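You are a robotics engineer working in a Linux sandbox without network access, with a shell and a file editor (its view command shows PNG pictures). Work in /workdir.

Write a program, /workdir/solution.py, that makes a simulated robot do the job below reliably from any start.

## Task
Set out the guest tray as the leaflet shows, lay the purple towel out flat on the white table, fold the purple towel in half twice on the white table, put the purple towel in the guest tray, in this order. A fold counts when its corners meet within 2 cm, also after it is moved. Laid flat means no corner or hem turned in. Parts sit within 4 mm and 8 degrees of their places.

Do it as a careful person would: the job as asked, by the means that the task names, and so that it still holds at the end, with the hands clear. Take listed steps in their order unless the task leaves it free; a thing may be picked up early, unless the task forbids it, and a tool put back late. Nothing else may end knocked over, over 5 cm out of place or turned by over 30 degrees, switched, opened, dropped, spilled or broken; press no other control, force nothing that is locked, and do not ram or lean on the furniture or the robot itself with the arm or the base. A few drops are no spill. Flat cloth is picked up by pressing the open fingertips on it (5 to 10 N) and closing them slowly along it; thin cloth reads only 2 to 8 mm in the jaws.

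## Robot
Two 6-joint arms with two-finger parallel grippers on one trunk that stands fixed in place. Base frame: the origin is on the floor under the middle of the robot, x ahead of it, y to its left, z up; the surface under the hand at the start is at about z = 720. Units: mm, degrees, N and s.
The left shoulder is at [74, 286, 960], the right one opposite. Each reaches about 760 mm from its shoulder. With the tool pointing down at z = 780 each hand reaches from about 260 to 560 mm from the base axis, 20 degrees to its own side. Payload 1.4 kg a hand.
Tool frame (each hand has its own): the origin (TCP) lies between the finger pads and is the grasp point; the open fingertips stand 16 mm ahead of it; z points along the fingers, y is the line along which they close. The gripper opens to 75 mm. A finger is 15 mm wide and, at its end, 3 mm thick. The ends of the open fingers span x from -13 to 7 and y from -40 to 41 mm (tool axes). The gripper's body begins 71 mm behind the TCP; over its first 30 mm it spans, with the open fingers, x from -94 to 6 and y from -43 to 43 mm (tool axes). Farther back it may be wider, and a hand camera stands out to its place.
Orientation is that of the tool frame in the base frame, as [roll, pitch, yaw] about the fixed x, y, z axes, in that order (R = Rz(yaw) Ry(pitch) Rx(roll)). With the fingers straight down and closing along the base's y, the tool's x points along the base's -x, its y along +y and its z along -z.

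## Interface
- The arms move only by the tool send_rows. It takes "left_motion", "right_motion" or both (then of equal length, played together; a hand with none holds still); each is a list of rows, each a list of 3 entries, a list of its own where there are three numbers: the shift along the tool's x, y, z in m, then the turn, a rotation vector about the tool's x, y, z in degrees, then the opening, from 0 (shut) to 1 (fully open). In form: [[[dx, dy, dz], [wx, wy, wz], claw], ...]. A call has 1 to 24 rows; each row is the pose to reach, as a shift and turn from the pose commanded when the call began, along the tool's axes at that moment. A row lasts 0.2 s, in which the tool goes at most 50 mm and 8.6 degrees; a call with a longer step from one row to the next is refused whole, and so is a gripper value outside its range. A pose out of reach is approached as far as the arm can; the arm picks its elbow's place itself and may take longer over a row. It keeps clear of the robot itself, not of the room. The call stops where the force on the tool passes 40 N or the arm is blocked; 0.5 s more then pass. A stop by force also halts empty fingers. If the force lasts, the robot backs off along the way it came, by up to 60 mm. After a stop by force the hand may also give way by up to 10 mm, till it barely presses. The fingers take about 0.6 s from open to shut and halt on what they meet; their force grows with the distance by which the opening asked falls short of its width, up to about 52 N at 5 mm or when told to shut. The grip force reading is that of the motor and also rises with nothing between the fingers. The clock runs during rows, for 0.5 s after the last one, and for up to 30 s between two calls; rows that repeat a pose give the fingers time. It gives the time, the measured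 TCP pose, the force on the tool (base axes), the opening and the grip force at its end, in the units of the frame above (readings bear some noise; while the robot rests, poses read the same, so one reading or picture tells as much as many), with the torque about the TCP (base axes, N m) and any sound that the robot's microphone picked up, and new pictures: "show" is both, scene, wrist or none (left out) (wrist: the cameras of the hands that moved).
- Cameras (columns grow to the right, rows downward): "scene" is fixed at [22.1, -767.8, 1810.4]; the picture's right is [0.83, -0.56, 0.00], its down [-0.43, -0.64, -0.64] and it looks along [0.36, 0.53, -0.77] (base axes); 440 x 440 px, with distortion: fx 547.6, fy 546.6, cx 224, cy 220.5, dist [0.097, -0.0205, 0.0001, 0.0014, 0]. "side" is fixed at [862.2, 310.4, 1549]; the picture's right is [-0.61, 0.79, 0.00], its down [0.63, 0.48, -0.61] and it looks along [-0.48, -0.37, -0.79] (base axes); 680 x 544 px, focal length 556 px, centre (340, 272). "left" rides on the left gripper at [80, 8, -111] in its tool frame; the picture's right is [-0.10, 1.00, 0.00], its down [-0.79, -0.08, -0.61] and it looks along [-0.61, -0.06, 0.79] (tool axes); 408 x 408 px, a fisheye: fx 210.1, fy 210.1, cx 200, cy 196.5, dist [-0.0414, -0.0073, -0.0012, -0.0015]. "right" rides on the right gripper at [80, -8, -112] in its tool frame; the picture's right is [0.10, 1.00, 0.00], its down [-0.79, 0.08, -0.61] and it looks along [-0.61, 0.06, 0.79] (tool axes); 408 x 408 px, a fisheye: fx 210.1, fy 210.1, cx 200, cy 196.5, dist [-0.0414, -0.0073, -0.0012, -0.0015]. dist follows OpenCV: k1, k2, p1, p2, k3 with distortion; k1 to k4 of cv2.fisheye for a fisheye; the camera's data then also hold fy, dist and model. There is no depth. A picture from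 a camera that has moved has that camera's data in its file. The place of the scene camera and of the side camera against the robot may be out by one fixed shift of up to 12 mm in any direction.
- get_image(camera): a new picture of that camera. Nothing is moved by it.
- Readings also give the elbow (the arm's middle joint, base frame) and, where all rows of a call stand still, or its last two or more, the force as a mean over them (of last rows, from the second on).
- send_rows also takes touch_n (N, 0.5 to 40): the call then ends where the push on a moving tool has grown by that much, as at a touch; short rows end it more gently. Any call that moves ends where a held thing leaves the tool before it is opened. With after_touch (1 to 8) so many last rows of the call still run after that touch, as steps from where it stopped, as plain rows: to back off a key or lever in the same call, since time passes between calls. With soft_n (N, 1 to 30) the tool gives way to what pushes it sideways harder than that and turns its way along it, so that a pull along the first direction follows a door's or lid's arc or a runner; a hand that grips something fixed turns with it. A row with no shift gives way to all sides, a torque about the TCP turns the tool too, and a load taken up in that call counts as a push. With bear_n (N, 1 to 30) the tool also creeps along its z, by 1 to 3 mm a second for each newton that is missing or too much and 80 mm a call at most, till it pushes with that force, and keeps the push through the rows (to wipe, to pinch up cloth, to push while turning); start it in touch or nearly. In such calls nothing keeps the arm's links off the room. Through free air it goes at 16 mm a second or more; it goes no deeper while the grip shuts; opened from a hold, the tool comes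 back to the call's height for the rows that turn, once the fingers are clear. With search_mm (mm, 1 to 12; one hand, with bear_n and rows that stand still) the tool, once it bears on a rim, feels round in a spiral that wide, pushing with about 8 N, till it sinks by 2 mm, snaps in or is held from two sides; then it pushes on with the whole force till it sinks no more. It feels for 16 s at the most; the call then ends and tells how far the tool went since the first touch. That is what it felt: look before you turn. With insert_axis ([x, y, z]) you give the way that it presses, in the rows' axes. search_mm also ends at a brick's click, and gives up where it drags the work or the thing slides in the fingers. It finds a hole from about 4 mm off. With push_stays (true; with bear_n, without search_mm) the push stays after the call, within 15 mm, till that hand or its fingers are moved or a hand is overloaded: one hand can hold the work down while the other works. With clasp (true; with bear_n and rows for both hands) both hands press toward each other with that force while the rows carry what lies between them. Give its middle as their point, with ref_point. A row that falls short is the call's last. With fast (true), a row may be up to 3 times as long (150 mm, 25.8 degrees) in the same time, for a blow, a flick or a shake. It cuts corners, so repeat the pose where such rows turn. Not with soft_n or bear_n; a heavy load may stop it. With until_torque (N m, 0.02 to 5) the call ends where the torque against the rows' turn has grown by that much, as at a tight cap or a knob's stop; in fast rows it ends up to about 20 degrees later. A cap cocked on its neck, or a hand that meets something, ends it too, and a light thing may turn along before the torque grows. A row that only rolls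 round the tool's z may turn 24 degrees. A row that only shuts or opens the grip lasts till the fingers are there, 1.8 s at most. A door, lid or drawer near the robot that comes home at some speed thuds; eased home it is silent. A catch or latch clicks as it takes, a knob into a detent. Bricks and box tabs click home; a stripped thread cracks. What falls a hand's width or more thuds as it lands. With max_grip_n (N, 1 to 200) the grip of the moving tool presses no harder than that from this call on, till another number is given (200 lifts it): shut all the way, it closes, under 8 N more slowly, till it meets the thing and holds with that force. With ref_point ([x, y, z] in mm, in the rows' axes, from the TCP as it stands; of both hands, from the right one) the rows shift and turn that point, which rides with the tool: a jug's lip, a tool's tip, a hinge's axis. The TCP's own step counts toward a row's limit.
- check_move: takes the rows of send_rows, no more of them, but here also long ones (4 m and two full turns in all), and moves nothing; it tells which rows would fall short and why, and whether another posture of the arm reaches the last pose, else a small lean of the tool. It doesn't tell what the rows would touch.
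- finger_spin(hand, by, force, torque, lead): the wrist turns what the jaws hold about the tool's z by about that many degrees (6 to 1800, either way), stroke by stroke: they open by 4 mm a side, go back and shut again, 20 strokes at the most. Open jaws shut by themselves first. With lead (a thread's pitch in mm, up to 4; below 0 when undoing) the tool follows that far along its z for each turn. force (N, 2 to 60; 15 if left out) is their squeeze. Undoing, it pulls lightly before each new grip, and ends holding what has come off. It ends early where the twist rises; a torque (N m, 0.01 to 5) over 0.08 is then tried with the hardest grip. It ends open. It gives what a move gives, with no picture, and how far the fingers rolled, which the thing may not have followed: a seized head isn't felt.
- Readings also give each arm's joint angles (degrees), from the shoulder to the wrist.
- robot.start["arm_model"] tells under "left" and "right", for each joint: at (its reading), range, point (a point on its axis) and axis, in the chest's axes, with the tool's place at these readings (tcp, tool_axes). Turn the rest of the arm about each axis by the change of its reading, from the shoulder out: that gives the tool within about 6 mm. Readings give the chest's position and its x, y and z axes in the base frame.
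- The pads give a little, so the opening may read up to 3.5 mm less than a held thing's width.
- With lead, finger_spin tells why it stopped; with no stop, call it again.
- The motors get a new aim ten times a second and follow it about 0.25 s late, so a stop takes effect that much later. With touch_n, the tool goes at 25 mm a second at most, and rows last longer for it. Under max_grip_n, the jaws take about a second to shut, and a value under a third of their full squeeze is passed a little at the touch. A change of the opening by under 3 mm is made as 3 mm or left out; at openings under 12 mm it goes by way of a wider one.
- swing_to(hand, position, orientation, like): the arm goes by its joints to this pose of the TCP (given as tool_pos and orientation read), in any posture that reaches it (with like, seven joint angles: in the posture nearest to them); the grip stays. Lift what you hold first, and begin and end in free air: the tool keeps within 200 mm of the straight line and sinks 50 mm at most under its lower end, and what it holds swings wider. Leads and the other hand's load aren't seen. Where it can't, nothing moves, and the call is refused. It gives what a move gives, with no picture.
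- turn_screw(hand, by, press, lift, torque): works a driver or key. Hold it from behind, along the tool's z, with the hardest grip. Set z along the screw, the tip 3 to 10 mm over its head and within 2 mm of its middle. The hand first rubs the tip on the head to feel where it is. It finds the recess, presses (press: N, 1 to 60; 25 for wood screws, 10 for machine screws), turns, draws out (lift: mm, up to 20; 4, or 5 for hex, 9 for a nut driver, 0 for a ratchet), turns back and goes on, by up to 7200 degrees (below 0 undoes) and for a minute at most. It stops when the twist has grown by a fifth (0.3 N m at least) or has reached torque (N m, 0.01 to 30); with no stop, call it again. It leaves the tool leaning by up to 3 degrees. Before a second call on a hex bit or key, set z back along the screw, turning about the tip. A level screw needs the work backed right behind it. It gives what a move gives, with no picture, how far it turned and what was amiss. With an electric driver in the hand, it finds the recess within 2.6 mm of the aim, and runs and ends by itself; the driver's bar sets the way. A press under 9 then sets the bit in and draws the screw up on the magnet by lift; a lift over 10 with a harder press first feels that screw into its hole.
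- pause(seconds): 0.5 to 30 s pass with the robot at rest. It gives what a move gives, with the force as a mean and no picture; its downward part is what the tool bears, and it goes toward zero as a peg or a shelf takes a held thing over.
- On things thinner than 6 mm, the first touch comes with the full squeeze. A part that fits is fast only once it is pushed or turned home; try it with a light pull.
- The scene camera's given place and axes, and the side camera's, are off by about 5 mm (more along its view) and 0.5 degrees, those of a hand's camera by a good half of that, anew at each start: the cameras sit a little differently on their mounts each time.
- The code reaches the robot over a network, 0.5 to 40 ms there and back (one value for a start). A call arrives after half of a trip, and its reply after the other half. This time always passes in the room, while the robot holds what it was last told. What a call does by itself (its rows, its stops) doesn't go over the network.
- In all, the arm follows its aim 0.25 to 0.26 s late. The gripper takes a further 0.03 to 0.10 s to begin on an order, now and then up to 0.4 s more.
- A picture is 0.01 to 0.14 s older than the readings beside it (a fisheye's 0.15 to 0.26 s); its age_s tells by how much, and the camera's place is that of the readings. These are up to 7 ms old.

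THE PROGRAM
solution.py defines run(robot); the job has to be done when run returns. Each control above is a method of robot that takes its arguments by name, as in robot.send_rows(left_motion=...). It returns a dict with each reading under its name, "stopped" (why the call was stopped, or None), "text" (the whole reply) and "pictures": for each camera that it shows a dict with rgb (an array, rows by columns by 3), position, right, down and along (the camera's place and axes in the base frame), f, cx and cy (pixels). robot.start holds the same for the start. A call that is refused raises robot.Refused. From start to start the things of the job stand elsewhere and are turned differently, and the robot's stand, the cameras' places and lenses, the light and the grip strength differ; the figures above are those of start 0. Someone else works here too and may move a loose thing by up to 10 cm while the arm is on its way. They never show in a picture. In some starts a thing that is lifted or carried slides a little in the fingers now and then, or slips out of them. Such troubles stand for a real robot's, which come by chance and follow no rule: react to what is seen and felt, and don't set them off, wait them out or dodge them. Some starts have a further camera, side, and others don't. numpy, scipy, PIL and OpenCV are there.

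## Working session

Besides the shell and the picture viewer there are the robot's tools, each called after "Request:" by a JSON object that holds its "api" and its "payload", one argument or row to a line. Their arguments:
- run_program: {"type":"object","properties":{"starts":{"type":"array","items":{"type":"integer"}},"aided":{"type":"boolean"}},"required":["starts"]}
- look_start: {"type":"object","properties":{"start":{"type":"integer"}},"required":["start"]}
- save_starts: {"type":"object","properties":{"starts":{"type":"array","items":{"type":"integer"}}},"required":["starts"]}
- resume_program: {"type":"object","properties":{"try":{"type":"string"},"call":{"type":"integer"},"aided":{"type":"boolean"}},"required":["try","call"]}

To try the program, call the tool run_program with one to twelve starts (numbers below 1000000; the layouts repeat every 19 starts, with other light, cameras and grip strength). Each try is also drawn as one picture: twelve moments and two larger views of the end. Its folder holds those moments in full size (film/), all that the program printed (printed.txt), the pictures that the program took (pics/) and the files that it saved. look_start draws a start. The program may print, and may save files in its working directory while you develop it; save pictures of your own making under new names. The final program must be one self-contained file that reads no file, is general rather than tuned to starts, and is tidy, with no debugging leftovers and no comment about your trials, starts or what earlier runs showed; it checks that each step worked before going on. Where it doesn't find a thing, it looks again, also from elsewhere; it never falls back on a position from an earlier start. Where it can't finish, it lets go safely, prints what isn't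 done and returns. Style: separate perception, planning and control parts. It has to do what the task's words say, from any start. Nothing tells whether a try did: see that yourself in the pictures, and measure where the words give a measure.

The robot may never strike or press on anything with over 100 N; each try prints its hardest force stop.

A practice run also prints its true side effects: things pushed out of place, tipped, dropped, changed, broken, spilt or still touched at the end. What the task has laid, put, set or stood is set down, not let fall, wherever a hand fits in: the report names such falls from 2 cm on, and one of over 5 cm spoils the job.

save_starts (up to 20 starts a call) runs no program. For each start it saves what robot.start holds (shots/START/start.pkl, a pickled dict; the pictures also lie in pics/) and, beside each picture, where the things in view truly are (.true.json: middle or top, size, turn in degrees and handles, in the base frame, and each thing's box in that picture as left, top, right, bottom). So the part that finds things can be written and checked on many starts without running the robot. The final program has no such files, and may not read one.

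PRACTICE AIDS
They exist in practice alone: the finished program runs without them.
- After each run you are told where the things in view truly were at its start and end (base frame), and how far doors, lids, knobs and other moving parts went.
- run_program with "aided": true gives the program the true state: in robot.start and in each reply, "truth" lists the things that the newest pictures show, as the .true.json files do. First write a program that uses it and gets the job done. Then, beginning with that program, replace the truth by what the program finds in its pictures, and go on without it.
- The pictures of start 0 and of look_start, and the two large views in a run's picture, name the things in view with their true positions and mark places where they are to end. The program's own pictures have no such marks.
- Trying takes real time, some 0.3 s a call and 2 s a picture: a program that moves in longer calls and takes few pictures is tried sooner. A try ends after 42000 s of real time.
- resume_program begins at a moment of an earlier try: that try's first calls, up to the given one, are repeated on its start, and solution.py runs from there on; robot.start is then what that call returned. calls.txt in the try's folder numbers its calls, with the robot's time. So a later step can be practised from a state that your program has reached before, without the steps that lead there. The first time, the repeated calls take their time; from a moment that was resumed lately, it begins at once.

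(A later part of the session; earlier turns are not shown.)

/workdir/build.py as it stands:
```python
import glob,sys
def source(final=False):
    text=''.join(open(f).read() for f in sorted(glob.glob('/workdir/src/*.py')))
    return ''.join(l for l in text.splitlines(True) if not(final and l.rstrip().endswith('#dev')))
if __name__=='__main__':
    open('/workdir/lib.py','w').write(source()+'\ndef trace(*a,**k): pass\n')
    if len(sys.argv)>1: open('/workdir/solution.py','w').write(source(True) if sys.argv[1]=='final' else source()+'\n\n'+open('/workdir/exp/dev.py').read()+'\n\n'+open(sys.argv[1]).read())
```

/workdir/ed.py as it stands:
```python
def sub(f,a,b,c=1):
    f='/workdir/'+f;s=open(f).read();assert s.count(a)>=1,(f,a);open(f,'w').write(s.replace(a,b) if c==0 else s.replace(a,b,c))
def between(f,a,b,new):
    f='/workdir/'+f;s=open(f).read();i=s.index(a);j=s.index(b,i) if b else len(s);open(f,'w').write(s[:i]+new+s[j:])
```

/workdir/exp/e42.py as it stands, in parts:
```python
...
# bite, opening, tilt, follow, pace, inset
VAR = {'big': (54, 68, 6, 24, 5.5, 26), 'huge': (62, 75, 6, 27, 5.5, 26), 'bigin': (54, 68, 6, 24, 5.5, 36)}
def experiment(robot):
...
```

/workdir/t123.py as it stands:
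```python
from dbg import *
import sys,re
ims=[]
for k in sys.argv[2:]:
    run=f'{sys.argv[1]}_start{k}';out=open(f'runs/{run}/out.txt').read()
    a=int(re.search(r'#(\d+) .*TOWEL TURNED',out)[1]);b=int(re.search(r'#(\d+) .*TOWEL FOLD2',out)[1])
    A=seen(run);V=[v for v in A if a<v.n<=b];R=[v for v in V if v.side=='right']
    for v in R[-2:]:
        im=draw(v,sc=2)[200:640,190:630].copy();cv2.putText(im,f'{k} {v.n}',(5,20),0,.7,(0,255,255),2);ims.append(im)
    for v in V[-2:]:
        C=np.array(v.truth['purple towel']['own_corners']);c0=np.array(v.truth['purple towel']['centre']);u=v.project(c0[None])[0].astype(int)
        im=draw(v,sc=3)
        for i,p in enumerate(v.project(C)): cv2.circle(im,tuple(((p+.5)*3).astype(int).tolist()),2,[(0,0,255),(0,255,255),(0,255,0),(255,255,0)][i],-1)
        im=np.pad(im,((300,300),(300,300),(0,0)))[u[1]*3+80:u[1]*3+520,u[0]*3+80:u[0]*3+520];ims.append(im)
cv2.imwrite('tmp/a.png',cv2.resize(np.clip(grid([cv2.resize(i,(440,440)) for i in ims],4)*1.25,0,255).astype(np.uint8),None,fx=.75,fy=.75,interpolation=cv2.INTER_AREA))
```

View /workdir/tmp/a.png

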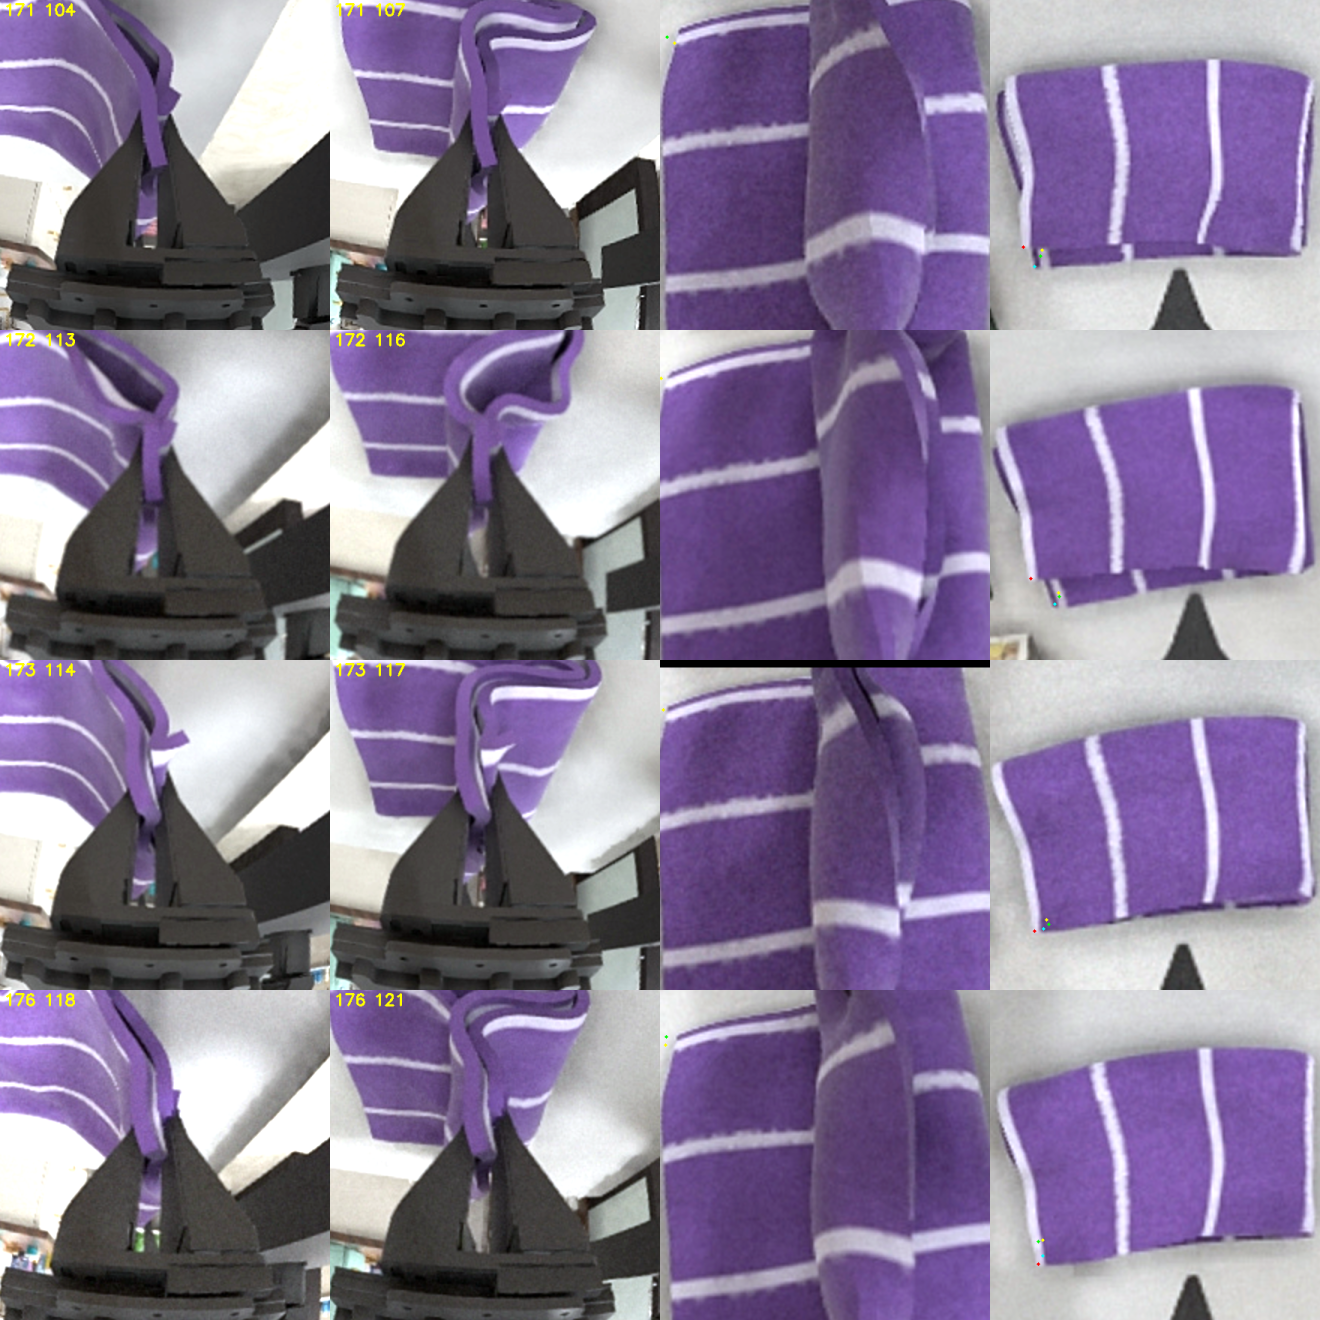

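```bash
cd /workdir; python - <<'EOF'
from ed import *
sub('exp/e42.py',"VAR = {'big': (54, 68, 6, 24, 5.5, 26), 'huge': (62, 75, 6, 27, 5.5, 26), 'bigin': (54, 68, 6, 24, 5.5, 36)}","VAR = {'A': (54, 68, 6, 24, 5.5, 39), 'B': (54, 68, 6, 24, 5.5, 46), 'C': (47, 61, 7, 21, 5, 39)}")
EOF
python build.py exp/e42.py && NOPARTS=1 python dry.py 0 3 5 7 | grep -E "=====|CRASH|TROUBLE|STOPPED|DONE"
```

```text
===== 0
#118 t=160 w=15 DONE
===== 3
#118 t=164 w=14 DONE
===== 5
#131 t=179 w=18 DONE
===== 7
#131 t=180 w=17 DONE
```

Request:
{"api": "run_program", "payload": {
  "starts": [171,172,173,174,175,176,177,178,179,180,181,182],
  "aided": true
}}

```text
start 171: the program ran to its end; ended at 170 s after 115 calls; force stops 0; side effects: none; picture: runs/050_start171/film.png
truly, at the start (base frame, mm): small shampoo bottle middle [465.0, -385.0, 770.0], turned -83.0 degrees; small conditioner bottle middle [530.0, -315.0, 770.0], turned -84.0 degrees; small body wash bottle middle [530.0, -385.0, 770.0], turned -97.0 degrees; small lotion bottle middle [465.0, -315.0, 770.0], turned -97.0 degrees; china soap dish middle [375.0, -323.0, 736.0], turned -88.0 degrees; guest soap middle [290.0, -395.0, 739.0], turned -92.0 degrees; cotton pad jar middle [387.0, -403.0, 756.0], turned -90.0 degrees; wooden jar lid middle [278.0, -320.0, 737.0], turned -88.0 degrees; purple towel middle [584.0, 277.0, 733.0], its own corners [[713.0, 147.0, 727.0], [669.0, 414.0, 723.0], [427.0, 391.0, 725.0], [495.0, 143.0, 723.0]], 53% lying open; white table top [615.0, -260.0, 720.0], turned -90.0 degrees; guest tray top [405.0, -55.0, 734.0], turned -90.0 degrees; bamboo guest tray middle [405.0, -112.0, 741.0], turned -90.0 degrees; green work board middle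 [395.0, -190.0, 724.0], turned -90.0 degrees
truly, at the end (base frame, mm): small shampoo bottle middle [465.0, -385.0, 770.0], turned -83.0 degrees; small conditioner bottle middle [530.0, -315.0, 770.0], turned -84.0 degrees; small body wash bottle middle [530.0, -385.0, 770.0], turned -97.0 degrees; small lotion bottle middle [465.0, -315.0, 770.0], turned -97.0 degrees; china soap dish middle [375.0, -323.0, 736.0], turned -88.0 degrees; guest soap middle [290.0, -395.0, 739.0], turned -92.0 degrees; cotton pad jar middle [387.0, -403.0, 756.0], turned -90.0 degrees; wooden jar lid middle [278.0, -320.0, 737.0], turned -88.0 degrees; purple towel middle [413.0, 217.0, 732.0], its own corners [[472.0, 123.0, 742.0], [473.0, 119.0, 723.0], [473.0, 115.0, 728.0], [476.0, 113.0, 735.0]], 26% lying open; white table top [615.0, -260.0, 720.0], turned -90.0 degrees; guest tray top [405.0, -55.0, 734.0], turned -90.0 degrees; bamboo guest tray middle [405.0, -112.0, 741.0], turned -90.0 degrees; green work board middle [395.0, -190.0, 724.0], turned -90.0 degrees

start 172: the program ran to its end; ended at 182 s after 127 calls; force stops 0; side effects: none; picture: runs/050_start172/film.png
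truly, at the start (base frame, mm): small shampoo bottle middle [420.0, -409.0, 770.0], turned 45.0 degrees; small conditioner bottle middle [495.0, -301.0, 770.0], turned 177.0 degrees; small body wash bottle middle [480.0, -385.0, 770.0], turned -97.0 degrees; small lotion bottle middle [396.0, -299.0, 770.0], turned -4.0 degrees; china soap dish middle [325.0, -323.0, 736.0], turned -88.0 degrees; guest soap middle [240.0, -395.0, 739.0], turned -92.0 degrees; cotton pad jar middle [337.0, -403.0, 756.0], turned -90.0 degrees; wooden jar lid middle [228.0, -320.0, 737.0], turned -88.0 degrees; purple towel middle [547.0, 276.0, 733.0], its own corners [[581.0, 96.0, 727.0], [695.0, 342.0, 723.0], [482.0, 459.0, 725.0], [399.0, 215.0, 723.0]], 54% lying open; white table top [565.0, -260.0, 720.0], turned -90.0 degrees; guest tray top [355.0, -55.0, 734.0], turned -90.0 degrees; bamboo guest tray middle [355.0, -112.0, 741.0], turned -90.0 degrees; green work board middle [345.0, -190.0, 724.0], turned -90.0 degrees
truly, at the end (base frame, mm): small shampoo bottle middle [420.0, -409.0, 770.0], turned 45.0 degrees; small conditioner bottle middle [495.0, -301.0, 770.0], turned 177.0 degrees; small body wash bottle middle [480.0, -385.0, 770.0], turned -97.0 degrees; small lotion bottle middle [396.0, -299.0, 770.0], turned -4.0 degrees; china soap dish middle [325.0, -323.0, 736.0], turned -88.0 degrees; guest soap middle [240.0, -395.0, 739.0], turned -92.0 degrees; cotton pad jar middle [337.0, -403.0, 756.0], turned -90.0 degrees; wooden jar lid middle [228.0, -320.0, 737.0], turned -88.0 degrees; purple towel middle [424.0, 211.0, 732.0], its own corners [[483.0, 114.0, 743.0], [493.0, 118.0, 723.0], [494.0, 117.0, 729.0], [499.0, 116.0, 735.0]], 27% lying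 open; white table top [565.0, -260.0, 720.0], turned -90.0 degrees; guest tray top [355.0, -55.0, 734.0], turned -90.0 degrees; bamboo guest tray middle [355.0, -112.0, 741.0], turned -90.0 degrees; green work board middle [345.0, -190.0, 724.0], turned -90.0 degrees; guest tray leaflet middle [648.0, -135.0, 853.0], turned -89.0 degrees

start 173: the program ran to its end; ended at 186 s after 127 calls; force stops 0; side effects: none; picture: runs/050_start173/film.png
truly, at the start (base frame, mm): small shampoo bottle middle [415.0, -435.0, 770.0], turned -83.0 degrees; small conditioner bottle middle [488.0, -356.0, 770.0], turned -94.0 degrees; small body wash bottle middle [480.0, -435.0, 770.0], turned -97.0 degrees; small lotion bottle middle [415.0, -365.0, 770.0], turned -97.0 degrees; china soap dish middle [325.0, -373.0, 736.0], turned -88.0 degrees; guest soap middle [240.0, -445.0, 739.0], turned -92.0 degrees; cotton pad jar middle [354.0, -460.0, 756.0], turned -68.0 degrees; wooden jar lid middle [228.0, -370.0, 737.0], turned -88.0 degrees; purple towel middle [569.0, 234.0, 733.0], its own corners [[618.0, 57.0, 727.0], [711.0, 312.0, 723.0], [489.0, 411.0, 725.0], [426.0, 160.0, 723.0]], 54% lying open; white table top [565.0, -310.0, 720.0], turned -90.0 degrees; guest tray top [355.0, -105.0, 734.0], turned -90.0 degrees; bamboo guest tray middle [355.0, -162.0, 741.0], turned -90.0 degrees; green work board middle [345.0, -240.0, 724.0], turned -90.0 degrees
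truly, at the end (base frame, mm): small shampoo bottle middle [415.0, -435.0, 770.0], turned -83.0 degrees; small conditioner bottle middle [488.0, -356.0, 770.0], turned -94.0 degrees; small body wash bottle middle [480.0, -435.0, 770.0], turned -97.0 degrees; small lotion bottle middle [415.0, -365.0, 770.0], turned -97.0 degrees; china soap dish middle [325.0, -373.0, 736.0], turned -88.0 degrees; guest soap middle [240.0, -445.0, 739.0], turned -92.0 degrees; cotton pad jar middle [354.0, -460.0, 756.0], turned -68.0 degrees; wooden jar lid middle [228.0, -370.0, 737.0], turned -88.0 degrees; purple towel middle [423.0, 145.0, 733.0], its own corners [[472.0, 42.0, 751.0], [486.0, 45.0, 723.0], [487.0, 47.0, 729.0], [481.0, 44.0, 735.0]], 26% lying open; white table top [565.0, -310.0, 720.0], turned -90.0 degrees; guest tray top [355.0, -105.0, 734.0], turned -90.0 degrees; bamboo guest tray middle [355.0, -162.0, 741.0], turned -90.0 degrees; green work board middle [345.0, -240.0, 724.0], turned -90.0 degrees; guest tray leaflet middle [666.0, -341.0, 853.0], turned -91.0 degrees

start 174: the program ran to its end; ended at 166 s after 115 calls; force stops 0; side effects: none; picture: runs/050_start174/film.png
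truly, at the start (base frame, mm): small shampoo bottle middle [415.0, -535.0, 770.0], turned -83.0 degrees; small conditioner bottle middle [472.0, -473.0, 770.0], turned -117.0 degrees; small body wash bottle middle [494.0, -548.0, 770.0], turned 58.0 degrees; small lotion bottle middle [415.0, -465.0, 770.0], turned -97.0 degrees; china soap dish middle [325.0, -473.0, 736.0], turned -88.0 degrees; guest soap middle [240.0, -545.0, 739.0], turned -92.0 degrees; cotton pad jar middle [308.0, -548.0, 756.0], turned 90.0 degrees; wooden jar lid middle [228.0, -470.0, 737.0], turned -88.0 degrees; purple towel middle [564.0, 101.0, 733.0], its own corners [[630.0, -70.0, 727.0], [697.0, 193.0, 723.0], [466.0, 270.0, 725.0], [429.0, 14.0, 723.0]], 54% lying open; white table top [565.0, -410.0, 720.0], turned -90.0 degrees; guest tray top [355.0, -205.0, 734.0], turned -90.0 degrees; green work board middle [345.0, -340.0, 724.0], turned -90.0 degrees; bamboo guest tray middle [355.0, -262.0, 741.0], turned -90.0 degrees; guest tray leaflet middle [680.0, -424.0, 853.0], turned -94.0 degrees
truly, at the end (base frame, mm): small shampoo bottle middle [415.0, -535.0, 770.0], turned -83.0 degrees; small conditioner bottle middle [472.0, -473.0, 770.0], turned -117.0 degrees; small body wash bottle middle [494.0, -548.0, 770.0], turned 58.0 degrees; small lotion bottle middle [415.0, -465.0, 770.0], turned -97.0 degrees; china soap dish middle [325.0, -473.0, 736.0], turned -88.0 degrees; guest soap middle [240.0, -545.0, 739.0], turned -92.0 degrees; cotton pad jar middle [308.0, -548.0, 756.0], turned 90.0 degrees; wooden jar lid middle [228.0, -470.0, 737.0], turned -88.0 degrees; purple towel middle [403.0, 140.0, 733.0], its own corners [[455.0, 40.0, 744.0], [477.0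, 46.0, 723.0], [466.0, 41.0, 729.0], [466.0, 42.0, 737.0]], 26% lying open; white table top [565.0, -410.0, 720.0], turned -90.0 degrees; guest tray top [355.0, -205.0, 734.0], turned -90.0 degrees; bamboo guest tray middle [355.0, -262.0, 741.0], turned -90.0 degrees; green work board middle [345.0, -340.0, 724.0], turned -90.0 degrees; guest tray leaflet middle [680.0, -424.0, 853.0], turned -94.0 degrees

start 175: the program ran to its end; ended at 182 s after 122 calls; force stops 0; side effects: none; picture: runs/050_start175/film.png
truly, at the start (base frame, mm): small shampoo bottle middle [416.0, -413.0, 770.0], turned -79.0 degrees; small conditioner bottle middle [493.0, -369.0, 770.0], turned -118.0 degrees; small body wash bottle middle [480.0, -435.0, 770.0], turned -97.0 degrees; small lotion bottle middle [415.0, -365.0, 770.0], turned -97.0 degrees; china soap dish middle [325.0, -373.0, 736.0], turned -88.0 degrees; guest soap middle [240.0, -445.0, 739.0], turned -92.0 degrees; cotton pad jar middle [337.0, -453.0, 756.0], turned -90.0 degrees; wooden jar lid middle [228.0, -370.0, 737.0], turned -88.0 degrees; purple towel middle [539.0, 226.0, 733.0], its own corners [[567.0, 45.0, 727.0], [689.0, 288.0, 723.0], [479.0, 412.0, 725.0], [389.0, 170.0, 723.0]], 54% lying open; white table top [565.0, -310.0, 720.0], turned -90.0 degrees; guest tray top [355.0, -105.0, 734.0], turned -90.0 degrees; bamboo guest tray middle [355.0, -162.0, 741.0], turned -90.0 degrees; green work board middle [345.0, -240.0, 724.0], turned -90.0 degrees
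truly, at the end (base frame, mm): small shampoo bottle middle [416.0, -413.0, 770.0], turned -79.0 degrees; small conditioner bottle middle [493.0, -369.0, 770.0], turned -118.0 degrees; small body wash bottle middle [480.0, -435.0, 770.0], turned -97.0 degrees; small lotion bottle middle [415.0, -365.0, 770.0], turned -97.0 degrees; china soap dish middle [325.0, -373.0, 736.0], turned -88.0 degrees; guest soap middle [240.0, -445.0, 739.0], turned -92.0 degrees; cotton pad jar middle [337.0, -453.0, 756.0], turned -90.0 degrees; wooden jar lid middle [228.0, -370.0, 737.0], turned -88.0 degrees; purple towel middle [410.0, 165.0, 732.0], its own corners [[463.0, 64.0, 745.0], [472.0, 65.0, 723.0], [474.0, 65.0, 729.0], [475.0, 67.0, 736.0]], 27% lying open; white table top [565.0, -310.0, 720.0], turned -90.0 degrees; guest tray top [355.0, -105.0, 734.0], turned -90.0 degrees; bamboo guest tray middle [355.0, -162.0, 741.0], turned -90.0 degrees; green work board middle [345.0, -240.0, 724.0], turned -90.0 degrees; guest tray leaflet middle [692.0, -209.0, 853.0], turned -85.0 degrees

start 176: the program ran to its end; ended at 187 s after 126 calls; force stops 0; side effects: none; picture: runs/050_start176/film.png
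truly, at the start (base frame, mm): small shampoo bottle middle [412.0, -472.0, 770.0], turned -106.0 degrees; small conditioner bottle middle [480.0, -415.0, 770.0], turned -84.0 degrees; small body wash bottle middle [480.0, -485.0, 770.0], turned -97.0 degrees; small lotion bottle middle [415.0, -415.0, 770.0], turned -97.0 degrees; china soap dish middle [325.0, -423.0, 736.0], turned -88.0 degrees; guest soap middle [240.0, -495.0, 739.0], turned -92.0 degrees; cotton pad jar middle [337.0, -503.0, 756.0], turned -90.0 degrees; wooden jar lid middle [228.0, -420.0, 737.0], turned -88.0 degrees; purple towel middle [529.0, 171.0, 733.0], its own corners [[549.0, -11.0, 727.0], [681.0, 226.0, 723.0], [477.0, 358.0, 725.0], [376.0, 121.0, 723.0]], 54% lying open; white table top [565.0, -360.0, 720.0], turned -90.0 degrees; guest tray top [355.0, -155.0, 734.0], turned -90.0 degrees; bamboo guest tray middle [355.0, -212.0, 741.0], turned -90.0 degrees; green work board middle [345.0, -290.0, 724.0], turned -90.0 degrees
truly, at the end (base frame, mm): small shampoo bottle middle [412.0, -472.0, 770.0], turned -106.0 degrees; small conditioner bottle middle [480.0, -415.0, 770.0], turned -84.0 degrees; small body wash bottle middle [480.0, -485.0, 770.0], turned -97.0 degrees; small lotion bottle middle [415.0, -415.0, 770.0], turned -97.0 degrees; china soap dish middle [325.0, -423.0, 736.0], turned -88.0 degrees; guest soap middle [240.0, -495.0, 739.0], turned -92.0 degrees; cotton pad jar middle [337.0, -503.0, 756.0], turned -90.0 degrees; wooden jar lid middle [228.0, -420.0, 737.0], turned -88.0 degrees; purple towel middle [416.0, 111.0, 732.0], its own corners [[465.0, 11.0, 748.0], [478.0, 15.0, 723.0], [476.0, 14.0, 729.0], [477.0, 14.0, 735.0]], 27%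 lying open; white table top [565.0, -360.0, 720.0], turned -90.0 degrees; guest tray top [355.0, -155.0, 734.0], turned -90.0 degrees; bamboo guest tray middle [355.0, -212.0, 741.0], turned -90.0 degrees; green work board middle [345.0, -290.0, 724.0], turned -90.0 degrees; guest tray leaflet middle [673.0, -268.0, 853.0], turned -99.0 degrees

start 177: the program ran to its end; ended at 186 s after 126 calls; force stops 0; side effects: none; picture: runs/050_start177/film.png
truly, at the start (base frame, mm): small shampoo bottle middle [419.0, -410.0, 770.0], turned 89.0 degrees; small conditioner bottle middle [480.0, -365.0, 770.0], turned -84.0 degrees; small body wash bottle middle [480.0, -435.0, 770.0], turned -97.0 degrees; small lotion bottle middle [415.0, -365.0, 770.0], turned -97.0 degrees; china soap dish middle [325.0, -373.0, 736.0], turned -88.0 degrees; guest soap middle [240.0, -445.0, 739.0], turned -92.0 degrees; cotton pad jar middle [352.0, -469.0, 756.0], turned -22.0 degrees; wooden jar lid middle [228.0, -370.0, 737.0], turned -88.0 degrees; purple towel middle [524.0, 222.0, 733.0], its own corners [[579.0, 47.0, 727.0], [663.0, 305.0, 723.0], [438.0, 396.0, 725.0], [384.0, 144.0, 723.0]], 54% lying open; white table top [565.0, -310.0, 720.0], turned -90.0 degrees; guest tray top [355.0, -105.0, 734.0], turned -90.0 degrees; bamboo guest tray middle [355.0, -162.0, 741.0], turned -90.0 degrees; green work board middle [345.0, -240.0, 724.0], turned -90.0 degrees
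truly, at the end (base frame, mm): small shampoo bottle middle [419.0, -410.0, 770.0], turned 89.0 degrees; small conditioner bottle middle [480.0, -365.0, 770.0], turned -84.0 degrees; small body wash bottle middle [480.0, -435.0, 770.0], turned -97.0 degrees; small lotion bottle middle [415.0, -365.0, 770.0], turned -97.0 degrees; china soap dish middle [325.0, -373.0, 736.0], turned -88.0 degrees; guest soap middle [240.0, -445.0, 739.0], turned -92.0 degrees; cotton pad jar middle [352.0, -469.0, 756.0], turned -22.0 degrees; wooden jar lid middle [228.0, -370.0, 737.0], turned -88.0 degrees; purple towel middle [407.0, 171.0, 732.0], its own corners [[463.0, 76.0, 745.0], [479.0, 80.0, 723.0], [481.0, 75.0, 728.0], [477.0, 79.0, 735.0]], 27% lying open; white table top [565.0, -310.0, 720.0], turned -90.0 degrees; guest tray top [355.0, -105.0, 734.0], turned -90.0 degrees; bamboo guest tray middle [355.0, -162.0, 741.0], turned -90.0 degrees; green work board middle [345.0, -240.0, 724.0], turned -90.0 degrees; guest tray leaflet middle [678.0, -303.0, 853.0], turned -97.0 degrees

start 178: the program ran to its end; ended at 198 s after 136 calls; force stops 0; side effects: none; picture: runs/050_start178/film.png
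truly, at the start (base frame, mm): small shampoo bottle middle [402.0, -365.0, 770.0], turned -173.0 degrees; small conditioner bottle middle [480.0, -265.0, 770.0], turned -84.0 degrees; small body wash bottle middle [480.0, -335.0, 770.0], turned -97.0 degrees; small lotion bottle middle [415.0, -265.0, 770.0], turned -97.0 degrees; china soap dish middle [325.0, -273.0, 736.0], turned -88.0 degrees; guest soap middle [240.0, -345.0, 739.0], turned -92.0 degrees; cotton pad jar middle [337.0, -353.0, 756.0], turned -90.0 degrees; wooden jar lid middle [228.0, -270.0, 737.0], turned -88.0 degrees; purple towel middle [464.0, 329.0, 733.0], its own corners [[498.0, 149.0, 727.0], [612.0, 396.0, 723.0], [398.0, 512.0, 725.0], [316.0, 268.0, 723.0]], 54% lying open; white table top [565.0, -210.0, 720.0], turned -90.0 degrees; guest tray top [355.0, -5.0, 734.0], turned -90.0 degrees; bamboo guest tray middle [355.0, -62.0, 741.0], turned -90.0 degrees; green work board middle [345.0, -140.0, 724.0], turned -90.0 degrees
truly, at the end (base frame, mm): small shampoo bottle middle [402.0, -365.0, 770.0], turned -173.0 degrees; small conditioner bottle middle [480.0, -265.0, 770.0], turned -84.0 degrees; small body wash bottle middle [480.0, -335.0, 770.0], turned -97.0 degrees; small lotion bottle middle [415.0, -265.0, 770.0], turned -97.0 degrees; china soap dish middle [325.0, -273.0, 736.0], turned -88.0 degrees; guest soap middle [240.0, -345.0, 739.0], turned -92.0 degrees; cotton pad jar middle [337.0, -353.0, 756.0], turned -90.0 degrees; wooden jar lid middle [228.0, -270.0, 737.0], turned -88.0 degrees; purple towel middle [423.0, 276.0, 732.0], its own corners [[477.0, 179.0, 742.0], [490.0, 178.0, 723.0], [492.0, 183.0, 729.0], [487.0, 177.0, 735.0]], 26%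 lying open; white table top [565.0, -210.0, 720.0], turned -90.0 degrees; guest tray top [355.0, -5.0, 734.0], turned -90.0 degrees; bamboo guest tray middle [355.0, -62.0, 741.0], turned -90.0 degrees; green work board middle [345.0, -140.0, 724.0], turned -90.0 degrees; guest tray leaflet middle [671.0, -221.0, 853.0], turned -104.0 degrees

start 179: the program ran to its end; ended at 184 s after 128 calls; force stops 0; side effects: none; picture: runs/050_start179/film.png
truly, at the start (base frame, mm): small shampoo bottle middle [415.0, -435.0, 770.0], turned -83.0 degrees; small conditioner bottle middle [480.0, -365.0, 770.0], turned -84.0 degrees; small body wash bottle middle [480.0, -435.0, 770.0], turned -97.0 degrees; small lotion bottle middle [415.0, -365.0, 770.0], turned -97.0 degrees; china soap dish middle [325.0, -373.0, 736.0], turned -88.0 degrees; guest soap middle [266.0, -464.0, 739.0], turned 86.0 degrees; cotton pad jar middle [337.0, -453.0, 756.0], turned -90.0 degrees; wooden jar lid middle [228.0, -370.0, 737.0], turned -88.0 degrees; purple towel middle [510.0, 218.0, 733.0], its own corners [[566.0, 43.0, 727.0], [649.0, 301.0, 723.0], [423.0, 392.0, 725.0], [370.0, 139.0, 723.0]], 54% lying open; white table top [565.0, -310.0, 720.0], turned -90.0 degrees; guest tray top [355.0, -105.0, 734.0], turned -90.0 degrees; bamboo guest tray middle [355.0, -162.0, 741.0], turned -90.0 degrees; green work board middle [345.0, -240.0, 724.0], turned -90.0 degrees
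truly, at the end (base frame, mm): small shampoo bottle middle [415.0, -435.0, 770.0], turned -83.0 degrees; small conditioner bottle middle [480.0, -365.0, 770.0], turned -84.0 degrees; small body wash bottle middle [480.0, -435.0, 770.0], turned -97.0 degrees; small lotion bottle middle [415.0, -365.0, 770.0], turned -97.0 degrees; china soap dish middle [325.0, -373.0, 736.0], turned -88.0 degrees; guest soap middle [266.0, -464.0, 739.0], turned 86.0 degrees; cotton pad jar middle [337.0, -453.0, 756.0], turned -90.0 degrees; wooden jar lid middle [228.0, -370.0, 737.0], turned -88.0 degrees; purple towel middle [430.0, 176.0, 733.0], its own corners [[467.0, 85.0, 742.0], [498.0, 76.0, 723.0], [494.0, 73.0, 728.0], [486.0, 80.0, 739.0]], 26% lying open; white table top [565.0, -310.0, 720.0], turned -90.0 degrees; guest tray top [355.0, -105.0, 734.0], turned -90.0 degrees; bamboo guest tray middle [355.0, -162.0, 741.0], turned -90.0 degrees; green work board middle [345.0, -240.0, 724.0], turned -90.0 degrees; guest tray leaflet middle [675.0, -307.0, 853.0], turned -103.0 degrees

start 180: the program ran to its end; ended at 184 s after 127 calls; force stops 0; side effects: none; picture: runs/050_start180/film.png
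truly, at the start (base frame, mm): small shampoo bottle middle [515.0, -335.0, 770.0], turned -83.0 degrees; small conditioner bottle middle [580.0, -265.0, 770.0], turned -84.0 degrees; small body wash bottle middle [580.0, -335.0, 770.0], turned -97.0 degrees; small lotion bottle middle [515.0, -265.0, 770.0], turned -97.0 degrees; china soap dish middle [425.0, -273.0, 736.0], turned -88.0 degrees; guest soap middle [367.0, -366.0, 739.0], turned 102.0 degrees; cotton pad jar middle [437.0, -353.0, 756.0], turned -90.0 degrees; wooden jar lid middle [328.0, -270.0, 737.0], turned -88.0 degrees; purple towel middle [586.0, 359.0, 733.0], its own corners [[662.0, 192.0, 727.0], [714.0, 458.0, 723.0], [479.0, 522.0, 725.0], [456.0, 265.0, 723.0]], 54% lying open; white table top [665.0, -210.0, 720.0], turned -90.0 degrees; guest tray top [455.0, -5.0, 734.0], turned -90.0 degrees; bamboo guest tray middle [455.0, -62.0, 741.0], turned -90.0 degrees; green work board middle [445.0, -140.0, 724.0], turned -90.0 degrees
truly, at the end (base frame, mm): small shampoo bottle middle [515.0, -335.0, 770.0], turned -83.0 degrees; small conditioner bottle middle [580.0, -265.0, 770.0], turned -84.0 degrees; small body wash bottle middle [580.0, -335.0, 770.0], turned -97.0 degrees; small lotion bottle middle [515.0, -265.0, 770.0], turned -97.0 degrees; china soap dish middle [425.0, -273.0, 736.0], turned -88.0 degrees; guest soap middle [367.0, -366.0, 739.0], turned 102.0 degrees; cotton pad jar middle [437.0, -353.0, 756.0], turned -90.0 degrees; wooden jar lid middle [328.0, -270.0, 737.0], turned -88.0 degrees; purple towel middle [423.0, 271.0, 732.0], its own corners [[481.0, 176.0, 749.0], [493.0, 175.0, 723.0], [491.0, 175.0, 729.0], [492.0, 177.0, 741.0]], 27% lying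 open; white table top [665.0, -210.0, 720.0], turned -90.0 degrees; guest tray top [455.0, -5.0, 734.0], turned -90.0 degrees; bamboo guest tray middle [455.0, -62.0, 741.0], turned -90.0 degrees; green work board middle [445.0, -140.0, 724.0], turned -90.0 degrees; guest tray leaflet middle [742.0, -105.0, 853.0], turned -89.0 degrees

start 181: the program ran to its end; ended at 177 s after 126 calls; force stops 0; side effects: none; picture: runs/050_start181/film.png
truly, at the start (base frame, mm): small shampoo bottle middle [421.0, -505.0, 770.0], turned -33.0 degrees; small conditioner bottle middle [480.0, -415.0, 770.0], turned -84.0 degrees; small body wash bottle middle [480.0, -485.0, 770.0], turned -97.0 degrees; small lotion bottle middle [415.0, -415.0, 770.0], turned -97.0 degrees; china soap dish middle [325.0, -423.0, 736.0], turned -88.0 degrees; guest soap middle [240.0, -495.0, 739.0], turned -92.0 degrees; cotton pad jar middle [337.0, -503.0, 756.0], turned -90.0 degrees; wooden jar lid middle [228.0, -420.0, 737.0], turned -88.0 degrees; purple towel middle [490.0, 188.0, 733.0], its own corners [[517.0, 7.0, 727.0], [640.0, 249.0, 723.0], [431.0, 374.0, 725.0], [340.0, 132.0, 723.0]], 54% lying open; white table top [565.0, -360.0, 720.0], turned -90.0 degrees; guest tray top [355.0, -155.0, 734.0], turned -90.0 degrees; bamboo guest tray middle [355.0, -212.0, 741.0], turned -90.0 degrees; green work board middle [345.0, -290.0, 724.0], turned -90.0 degrees
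truly, at the end (base frame, mm): small shampoo bottle middle [421.0, -505.0, 770.0], turned -33.0 degrees; small conditioner bottle middle [480.0, -415.0, 770.0], turned -84.0 degrees; small body wash bottle middle [480.0, -485.0, 770.0], turned -97.0 degrees; small lotion bottle middle [415.0, -415.0, 770.0], turned -97.0 degrees; china soap dish middle [325.0, -423.0, 736.0], turned -88.0 degrees; guest soap middle [240.0, -495.0, 739.0], turned -92.0 degrees; cotton pad jar middle [337.0, -503.0, 756.0], turned -90.0 degrees; wooden jar lid middle [228.0, -420.0, 737.0], turned -88.0 degrees; purple towel middle [400.0, 168.0, 733.0], its own corners [[452.0, 73.0, 743.0], [460.0, 65.0, 723.0], [452.0, 63.0, 728.0], [473.0, 68.0, 731.0]], 27% lying open; white table top [565.0, -360.0, 720.0], turned -90.0 degrees; guest tray top [355.0, -155.0, 734.0], turned -90.0 degrees; bamboo guest tray middle [355.0, -212.0, 741.0], turned -90.0 degrees; green work board middle [345.0, -290.0, 724.0], turned -90.0 degrees; guest tray leaflet middle [639.0, -300.0, 853.0], turned -88.0 degrees

start 182: the program ran to its end; ended at 184 s after 127 calls; force stops 0; side effects: none; picture: runs/050_start182/film.png
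truly, at the start (base frame, mm): small shampoo bottle middle [427.0, -461.0, 770.0], turned 150.0 degrees; small conditioner bottle middle [480.0, -365.0, 770.0], turned -84.0 degrees; small body wash bottle middle [403.0, -410.0, 770.0], turned -3.0 degrees; small lotion bottle middle [415.0, -365.0, 770.0], turned -97.0 degrees; china soap dish middle [325.0, -373.0, 736.0], turned -88.0 degrees; guest soap middle [240.0, -445.0, 739.0], turned -92.0 degrees; cotton pad jar middle [337.0, -453.0, 756.0], turned -90.0 degrees; wooden jar lid middle [228.0, -370.0, 737.0], turned -88.0 degrees; purple towel middle [565.0, 237.0, 733.0], its own corners [[585.0, 55.0, 727.0], [717.0, 292.0, 723.0], [513.0, 424.0, 725.0], [412.0, 187.0, 723.0]], 54% lying open; white table top [565.0, -310.0, 720.0], turned -90.0 degrees; guest tray top [355.0, -105.0, 734.0], turned -90.0 degrees; bamboo guest tray middle [355.0, -162.0, 741.0], turned -90.0 degrees; green work board middle [345.0, -240.0, 724.0], turned -90.0 degrees; guest tray leaflet middle [652.0, -405.0, 853.0], turned -95.0 degrees
truly, at the end (base frame, mm): small shampoo bottle middle [427.0, -461.0, 770.0], turned 150.0 degrees; small conditioner bottle middle [480.0, -365.0, 770.0], turned -84.0 degrees; small body wash bottle middle [403.0, -410.0, 770.0], turned -3.0 degrees; small lotion bottle middle [415.0, -365.0, 770.0], turned -97.0 degrees; china soap dish middle [325.0, -373.0, 736.0], turned -88.0 degrees; guest soap middle [240.0, -445.0, 739.0], turned -92.0 degrees; cotton pad jar middle [337.0, -453.0, 756.0], turned -90.0 degrees; wooden jar lid middle [228.0, -370.0, 737.0], turned -88.0 degrees; purple towel middle [384.0, 167.0, 733.0], its own corners [[437.0, 65.0, 745.0], [436.0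, 61.0, 723.0], [440.0, 64.0, 728.0], [440.0, 61.0, 734.0]], 26% lying open; white table top [565.0, -310.0, 720.0], turned -90.0 degrees; guest tray top [355.0, -105.0, 734.0], turned -90.0 degrees; bamboo guest tray middle [355.0, -162.0, 741.0], turned -90.0 degrees; green work board middle [345.0, -240.0, 724.0], turned -90.0 degrees; guest tray leaflet middle [652.0, -405.0, 853.0], turned -95.0 degrees
```

```bash
cd /workdir; python t118.py 050 | awk '{n=$2%3; print (n==0?"A":(n==1?"B":"C")), $0}' | sort; python t45.py 050
```

```text
A 050 171 b 16 u  8 in 41 bite 48 z 731 F  9 w [7.5] c0 [ 30  18 -17] c3 [ 26  -7 -43] | c0  -1 c3   3 S 20 top 765
A 050 174 b 11 u -4 in 39 bite 46 z 729 F 13 w [8.0] c0 [ 29  15 -17] c3 [ 13  -3 -41] | c0 -22 c3 -11 S 22 top 763
A 050 177 b 11 u -4 in 38 bite 47 z 729 F 12 w [7.7] c0 [ 26  15 -16] c3 [ 12  -2 -42] | c0 -16 c3  -2 S 25 top 763
A 050 180 b 11 u  1 in 37 bite 46 z 727 F 13 w [7.4] c0 [ 19  18 -16] c3 [ 20   3 -43] | c0 -12 c3  -1 S 22 top 764
B 050 172 b 14 u  0 in 45 bite 48 z 728 F 14 w [7.0] c0 [ 33  20 -16] c3 [ 21  -6 -47] | c0 -10 c3   6 S 30 top 762
B 050 175 b 14 u -2 in 44 bite 48 z 730 F 11 w [7.2] c0 [ 35  18 -16] c3 [ 24  -7 -44] | c0  -9 c3   3 S 26 top 764
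B 050 178 b 15 u  4 in 43 bite 48 z 727 F  7 w [6.4] c0 [ 30  22 -22] c3 [ 27  -8 -47] | c0 -13 c3  -3 S 25 top 767
B 050 181 b  9 u -1 in 44 bite 47 z 725 F 14 w [6.6] c0 [ 23  18 -24] c3 [ 15  -1 -51] | c0  -8 c3  13 S 30 top 764
C 050 173 b 12 u -6 in 38 bite 43 z 729 F 10 w [7.0] c0 [27 16 -8] c3 [ 10   0 -35] | c0 -14 c3  -5 S 21 top 761
C 050 176 b 13 u -3 in 38 bite 42 z 727 F 14 w [6.4] c0 [ 29  11 -16] c3 [  9   0 -35] | c0 -13 c3  -1 S 25 top 762
C 050 179 b 14 u  0 in 34 bite 42 z 727 F 15 w [7.6] c0 [ 17  -1 -17] c3 [ 15  -7 -26] | c0 -31 c3 -12 S 33 top 760
C 050 182 b 17 u -1 in 36 bite 42 z 728 F 12 w [7.0] c0 [ 27  14 -11] c3 [ 18 -10 -30] | c0   1 c3   4 S 20 top 770
(u hemward, v outward, z) bottom to top
171 w8.2/2.7 1:[4,-2,6|9,17,13] w7.5/8.2 F[4,0,5|6,3,12|-4,-1,19]=11
172 w4.2/2.9 1:[1,-2,6|2,16,13] w7.0/8.2 F[1,1,6|2,6,12|4,-10,20]=16
173 w4.1/2.7 1:[-1,-4,6|-6,12,14] w7.0/11.9 F[-2,1,6|1,-5,12|3,-14,28]=16
174 w8.2/8.6 1:[5,-15,5|-3,11,14] w8.0/8.4 F[5,-11,6|4,-11,14|6,-22,21]=23
175 w4.2/3.0 1:[0,-1,6|-1,15,14] w7.2/8.4 F[0,2,6|-2,3,13|1,-9,22]=12
176 w8.7/2.9 1:[1,-6,6|-2,14,12] w6.4/9.0 F[1,-2,6|1,-1,12|4,-13,25]=14
177 w7.0/3.2 1:[6,-3,4|-3,12,14] w7.7/8.5 F[5,2,5|1,-2,12|4,-16,22]=18
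178 w3.6/5.2 1:[-3,-5,6|4,14,13] w6.4/8.4 F[-5,2,6|1,-3,12|-1,-13,19]=16
179 w4.3/7.9 1:[3,-4,5|0,15,13] w7.6/11.5 F[3,-4,5|-4,-12,16|-9,-31,19]=32
180 w4.0/7.2 1:[-1,-5,6|2,13,10] w7.4/8.6 F[0,-2,6|-2,-1,18|-1,-12,26]=12
181 w3.8/5.5 1:[2,-9,5|2,11,15] w6.6/8.4 F[2,-8,5|-3,13,8|-8,-8,20]=22
182 w3.8/3.2 1:[-2,-2,6|-1,18,14] w7.0/9.0 F[-3,4,5|0,4,11|-4,1,22]=5
```

```bash
cd /workdir; for s in 174 177 171; do echo == $s; sed -n '/VARIANT/,$p' runs/050_start$s/out.txt | cut -c1-190; done; echo; sed -n '/TOWEL FLAT/,/TOWEL FOLD1/p' runs/050_start174/out.txt | cut -c1-190
```

```text
== 174
#92 t=130 w=634 VARIANT A
#96 t=138 w=654 corner [335,12] [330,7] TRUE [[333,6,726],[599,40,723],[584,31,727],[343,11,740]] 0.51
#97 t=138 w=656 corner [313,219] [305,220] TRUE [[333,6,726],[599,40,723],[584,31,727],[343,11,740]] 0.51
#99 t=140 w=674 touched [344,48,730] [-1,-2,9] | [324,196,726] [0,3,7] |
#100 t=141 w=687 pressed [343,47,729] [0,-1,12] | [323,197,725] [0,3,13] |
#101 t=142 w=703 pressed [343,47,729] [0,-2,13] | [324,197,724] [-2,6,17] |
#102 t=145 w=757 pinched [364,57,729] [-3,-3,12] 8.0 | [353,193,727] [-1,-1,10] 8.4 |
#105 t=149 w=810 goal [458,31] [484,49]
#106 t=149 w=812 goal [434,231] [461,259] TRUE [[279,11,815],[492,51,723],[482,45,728],[294,18,846]] 0.39
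#108 t=152 w=849 goal [484,49] [482,48]
#109 t=152 w=851 goal [461,259] [463,259] TRUE [[374,40,788],[485,48,723],[475,43,728],[391,46,817]] 0.29
#110 t=154 w=871 low [-1,0,2] [1,-1,2]
#115 t=166 w=921 survey [[476,38],[473,248],[345,245],[351,39]] [125,129] [206,211] TRUE [[464,41,744],[486,47,723],[475,42,729],[475,43,737]] 0.26
#115 t=166 w=921 TOWEL FOLD2 [[464, 41, 744], [486, 47, 723], [475, 42, 729], [475, 43, 737]] sides [31 13  8 13] top 763.0 open 0.26
#115 t=166 w=921 DONE
== 177
#103 t=151 w=793 VARIANT A
#107 t=159 w=812 corner [308,38] [306,35] TRUE [[308,33,726],[580,68,723],[578,61,727],[318,38,740]] 0.51
#108 t=159 w=813 corner [298,247] [288,245] TRUE [[308,33,726],[580,68,723],[578,61,727],[318,38,740]] 0.51
#110 t=161 w=829 touched [320,74,730] [-2,-3,8] | [307,220,725] [-2,1,4] |
#111 t=162 w=841 pressed [319,73,729] [0,-2,12] | [307,221,725] [-2,5,14] |
#112 t=166 w=889 pinched [340,82,729] [-2,-1,10] 7.7 | [334,217,726] [-1,-1,8] 8.5 |
#115 t=169 w=933 goal [456,58] [493,84]
#116 t=169 w=935 goal [437,255] [464,287] TRUE [[274,42,815],[490,81,723],[491,76,728],[290,46,845]] 0.4
#118 t=172 w=964 goal [493,84] [489,79]
#119 t=172 w=966 goal [464,287] [465,286] TRUE [[384,76,789],[486,79,723],[487,74,728],[401,79,819]] 0.28
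#121 t=175 w=995 low [0,2,2] [-1,-1,0]
#126 t=186 w=1039 survey [[479,68],[472,277],[344,270],[347,66]] [132,128] [204,208] TRUE [[469,73,745],[485,77,723],[487,72,728],[483,76,735]] 0.27
#126 t=186 w=1039 TOWEL FOLD2 [[469, 73, 745], [485, 77, 723], [487, 72, 728], [483, 76, 735]] sides [27  7  9 17] top 763.0 open 0.27
#126 t=186 w=1039 DONE
== 171
#92 t=136 w=696 VARIANT A
#96 t=144 w=716 corner [300,108] [299,102] TRUE [[300,97,726],[573,110,723],[571,106,729],[316,90,739]] 0.52
#97 t=144 w=717 corner [298,300] [293,296] TRUE [[300,97,726],[573,110,723],[571,106,729],[316,90,739]] 0.52
#99 t=146 w=736 touched [316,140,732] [-1,-3,7] | [313,272,727] [-2,2,6] |
#100 t=147 w=749 pressed [315,139,731] [0,-3,9] | [313,272,726] [-1,3,10] |
#101 t=150 w=797 pinched [337,145,730] [-3,-3,11] 7.5 | [333,269,726] [-2,1,9] 8.2 |
#104 t=154 w=849 goal [450,116] [482,124]
#105 t=154 w=851 goal [444,303] [472,329] TRUE [[265,112,815],[476,122,723],[475,118,728],[290,106,841]] 0.38
#107 t=156 w=894 goal [482,124] [479,121]
#108 t=156 w=897 goal [472,329] [474,329] TRUE [[373,131,792],[473,121,723],[473,117,728],[398,123,818]] 0.26
#110 t=159 w=937 low [1,7,4] [-1,-4,1]
#115 t=170 w=991 survey [[482,115],[493,318],[362,320],[351,116]] [130,131] [204,203] TRUE [[480,119,742],[481,115,723],[481,111,728],[484,109,735]] 0.26
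#115 t=170 w=991 TOWEL FOLD2 [[480, 119, 742], [481, 115, 723], [481, 111, 728], [484, 109, 735]] sides [19  6  7 12] top 765.0 open 0.26
#115 t=170 w=991 DONE

#33 t=52 w=174 TOWEL FLAT [[643, -49, 727], [661, 220, 723], [253, 265, 725], [234, -7, 723]] sides [269 410 272 411] top 727.0 open 1.0
#37 t=60 w=192 corner [243,-2] [239,-1] TRUE [[643,-49,727],[661,220,723],[253,265,725],[234,-7,723]] 1.0
#38 t=60 w=194 corner [261,267] [258,266] TRUE [[643,-49,727],[661,220,723],[253,265,725],[234,-7,723]] 1.0
#40 t=63 w=205 touched [247,27,728] [-1,-2,8] | [260,245,722] [0,2,7] |
#41 t=64 w=213 pressed [247,26,727] [-1,-1,8] | [260,246,721] [-2,2,12] |
#41 t=64 w=213 touch right 727.3 [-1,-1,8]
#41 t=64 w=213 touch left 721.2 [-2,2,12]
#44 t=66 w=228 corner [239,-1] [239,-1] TRUE [[643,-49,727],[661,220,723],[253,265,725],[234,-6,723]] 1.0
#45 t=66 w=229 corner [258,266] [257,268] TRUE [[643,-49,727],[661,220,723],[253,265,725],[234,-6,723]] 1.0
#48 t=70 w=246 touched [248,28,728] [-2,0,6] | [260,248,723] [0,1,10] |
#49 t=71 w=254 pressed [248,28,727] [-1,0,8] | [260,249,723] [-1,1,9] |
#50 t=73 w=272 pinched [259,27,727] [-1,-2,10] 8.2 | [274,247,723] [-2,1,11] 8.6 |
#53 t=78 w=316 goal [482,-25] [497,-46]
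#54 t=78 w=318 goal [510,239] [530,222] TRUE [[496,-49,727],[526,219,723],[266,253,956],[231,0,944]] 0.67
#56 t=81 w=354 goal [497,-46] [498,-50]
#57 t=81 w=356 goal [530,222] [524,220] TRUE [[496,-49,727],[526,219,723],[459,215,799],[419,-18,786]] 0.54
#57 t=81 w=356 short (np.float64(21.0),72) (np.float64(29.0),66)
#59 t=83 w=371 goal [498,-50] [498,-50]
#60 t=83 w=373 goal [524,220] [524,219] TRUE [[496,-49,727],[526,219,723],[477,213,796],[437,-24,784]] 0.52
#60 t=83 w=373 short (np.float64(4.3),54) (np.float64(11.0),48)
#62 t=84 w=385 goal [498,-50] [498,-50]
#63 t=84 w=387 goal [524,219] [524,219] TRUE [[496,-49,727],[526,219,723],[485,211,796],[438,-27,784]] 0.52
#63 t=84 w=387 short (np.float64(2.1),52) (np.float64(4.4),40)
#65 t=87 w=411 low [2,1,-1] [1,0,-1]
#72 t=100 w=454 survey [[493,-44],[516,216],[319,260],[287,-20]] [207,201] [283,261] TRUE [[497,-48,726],[526,219,723],[529,204,728],[495,-37,740]] 0.51
#72 t=100 w=454 TOWEL FOLD1 [[497, -48, 726], [526, 219, 723], [529, 204, 728], [495, -37, 740]] sides [268  16 243  17] top 749.0 open 0.51
```

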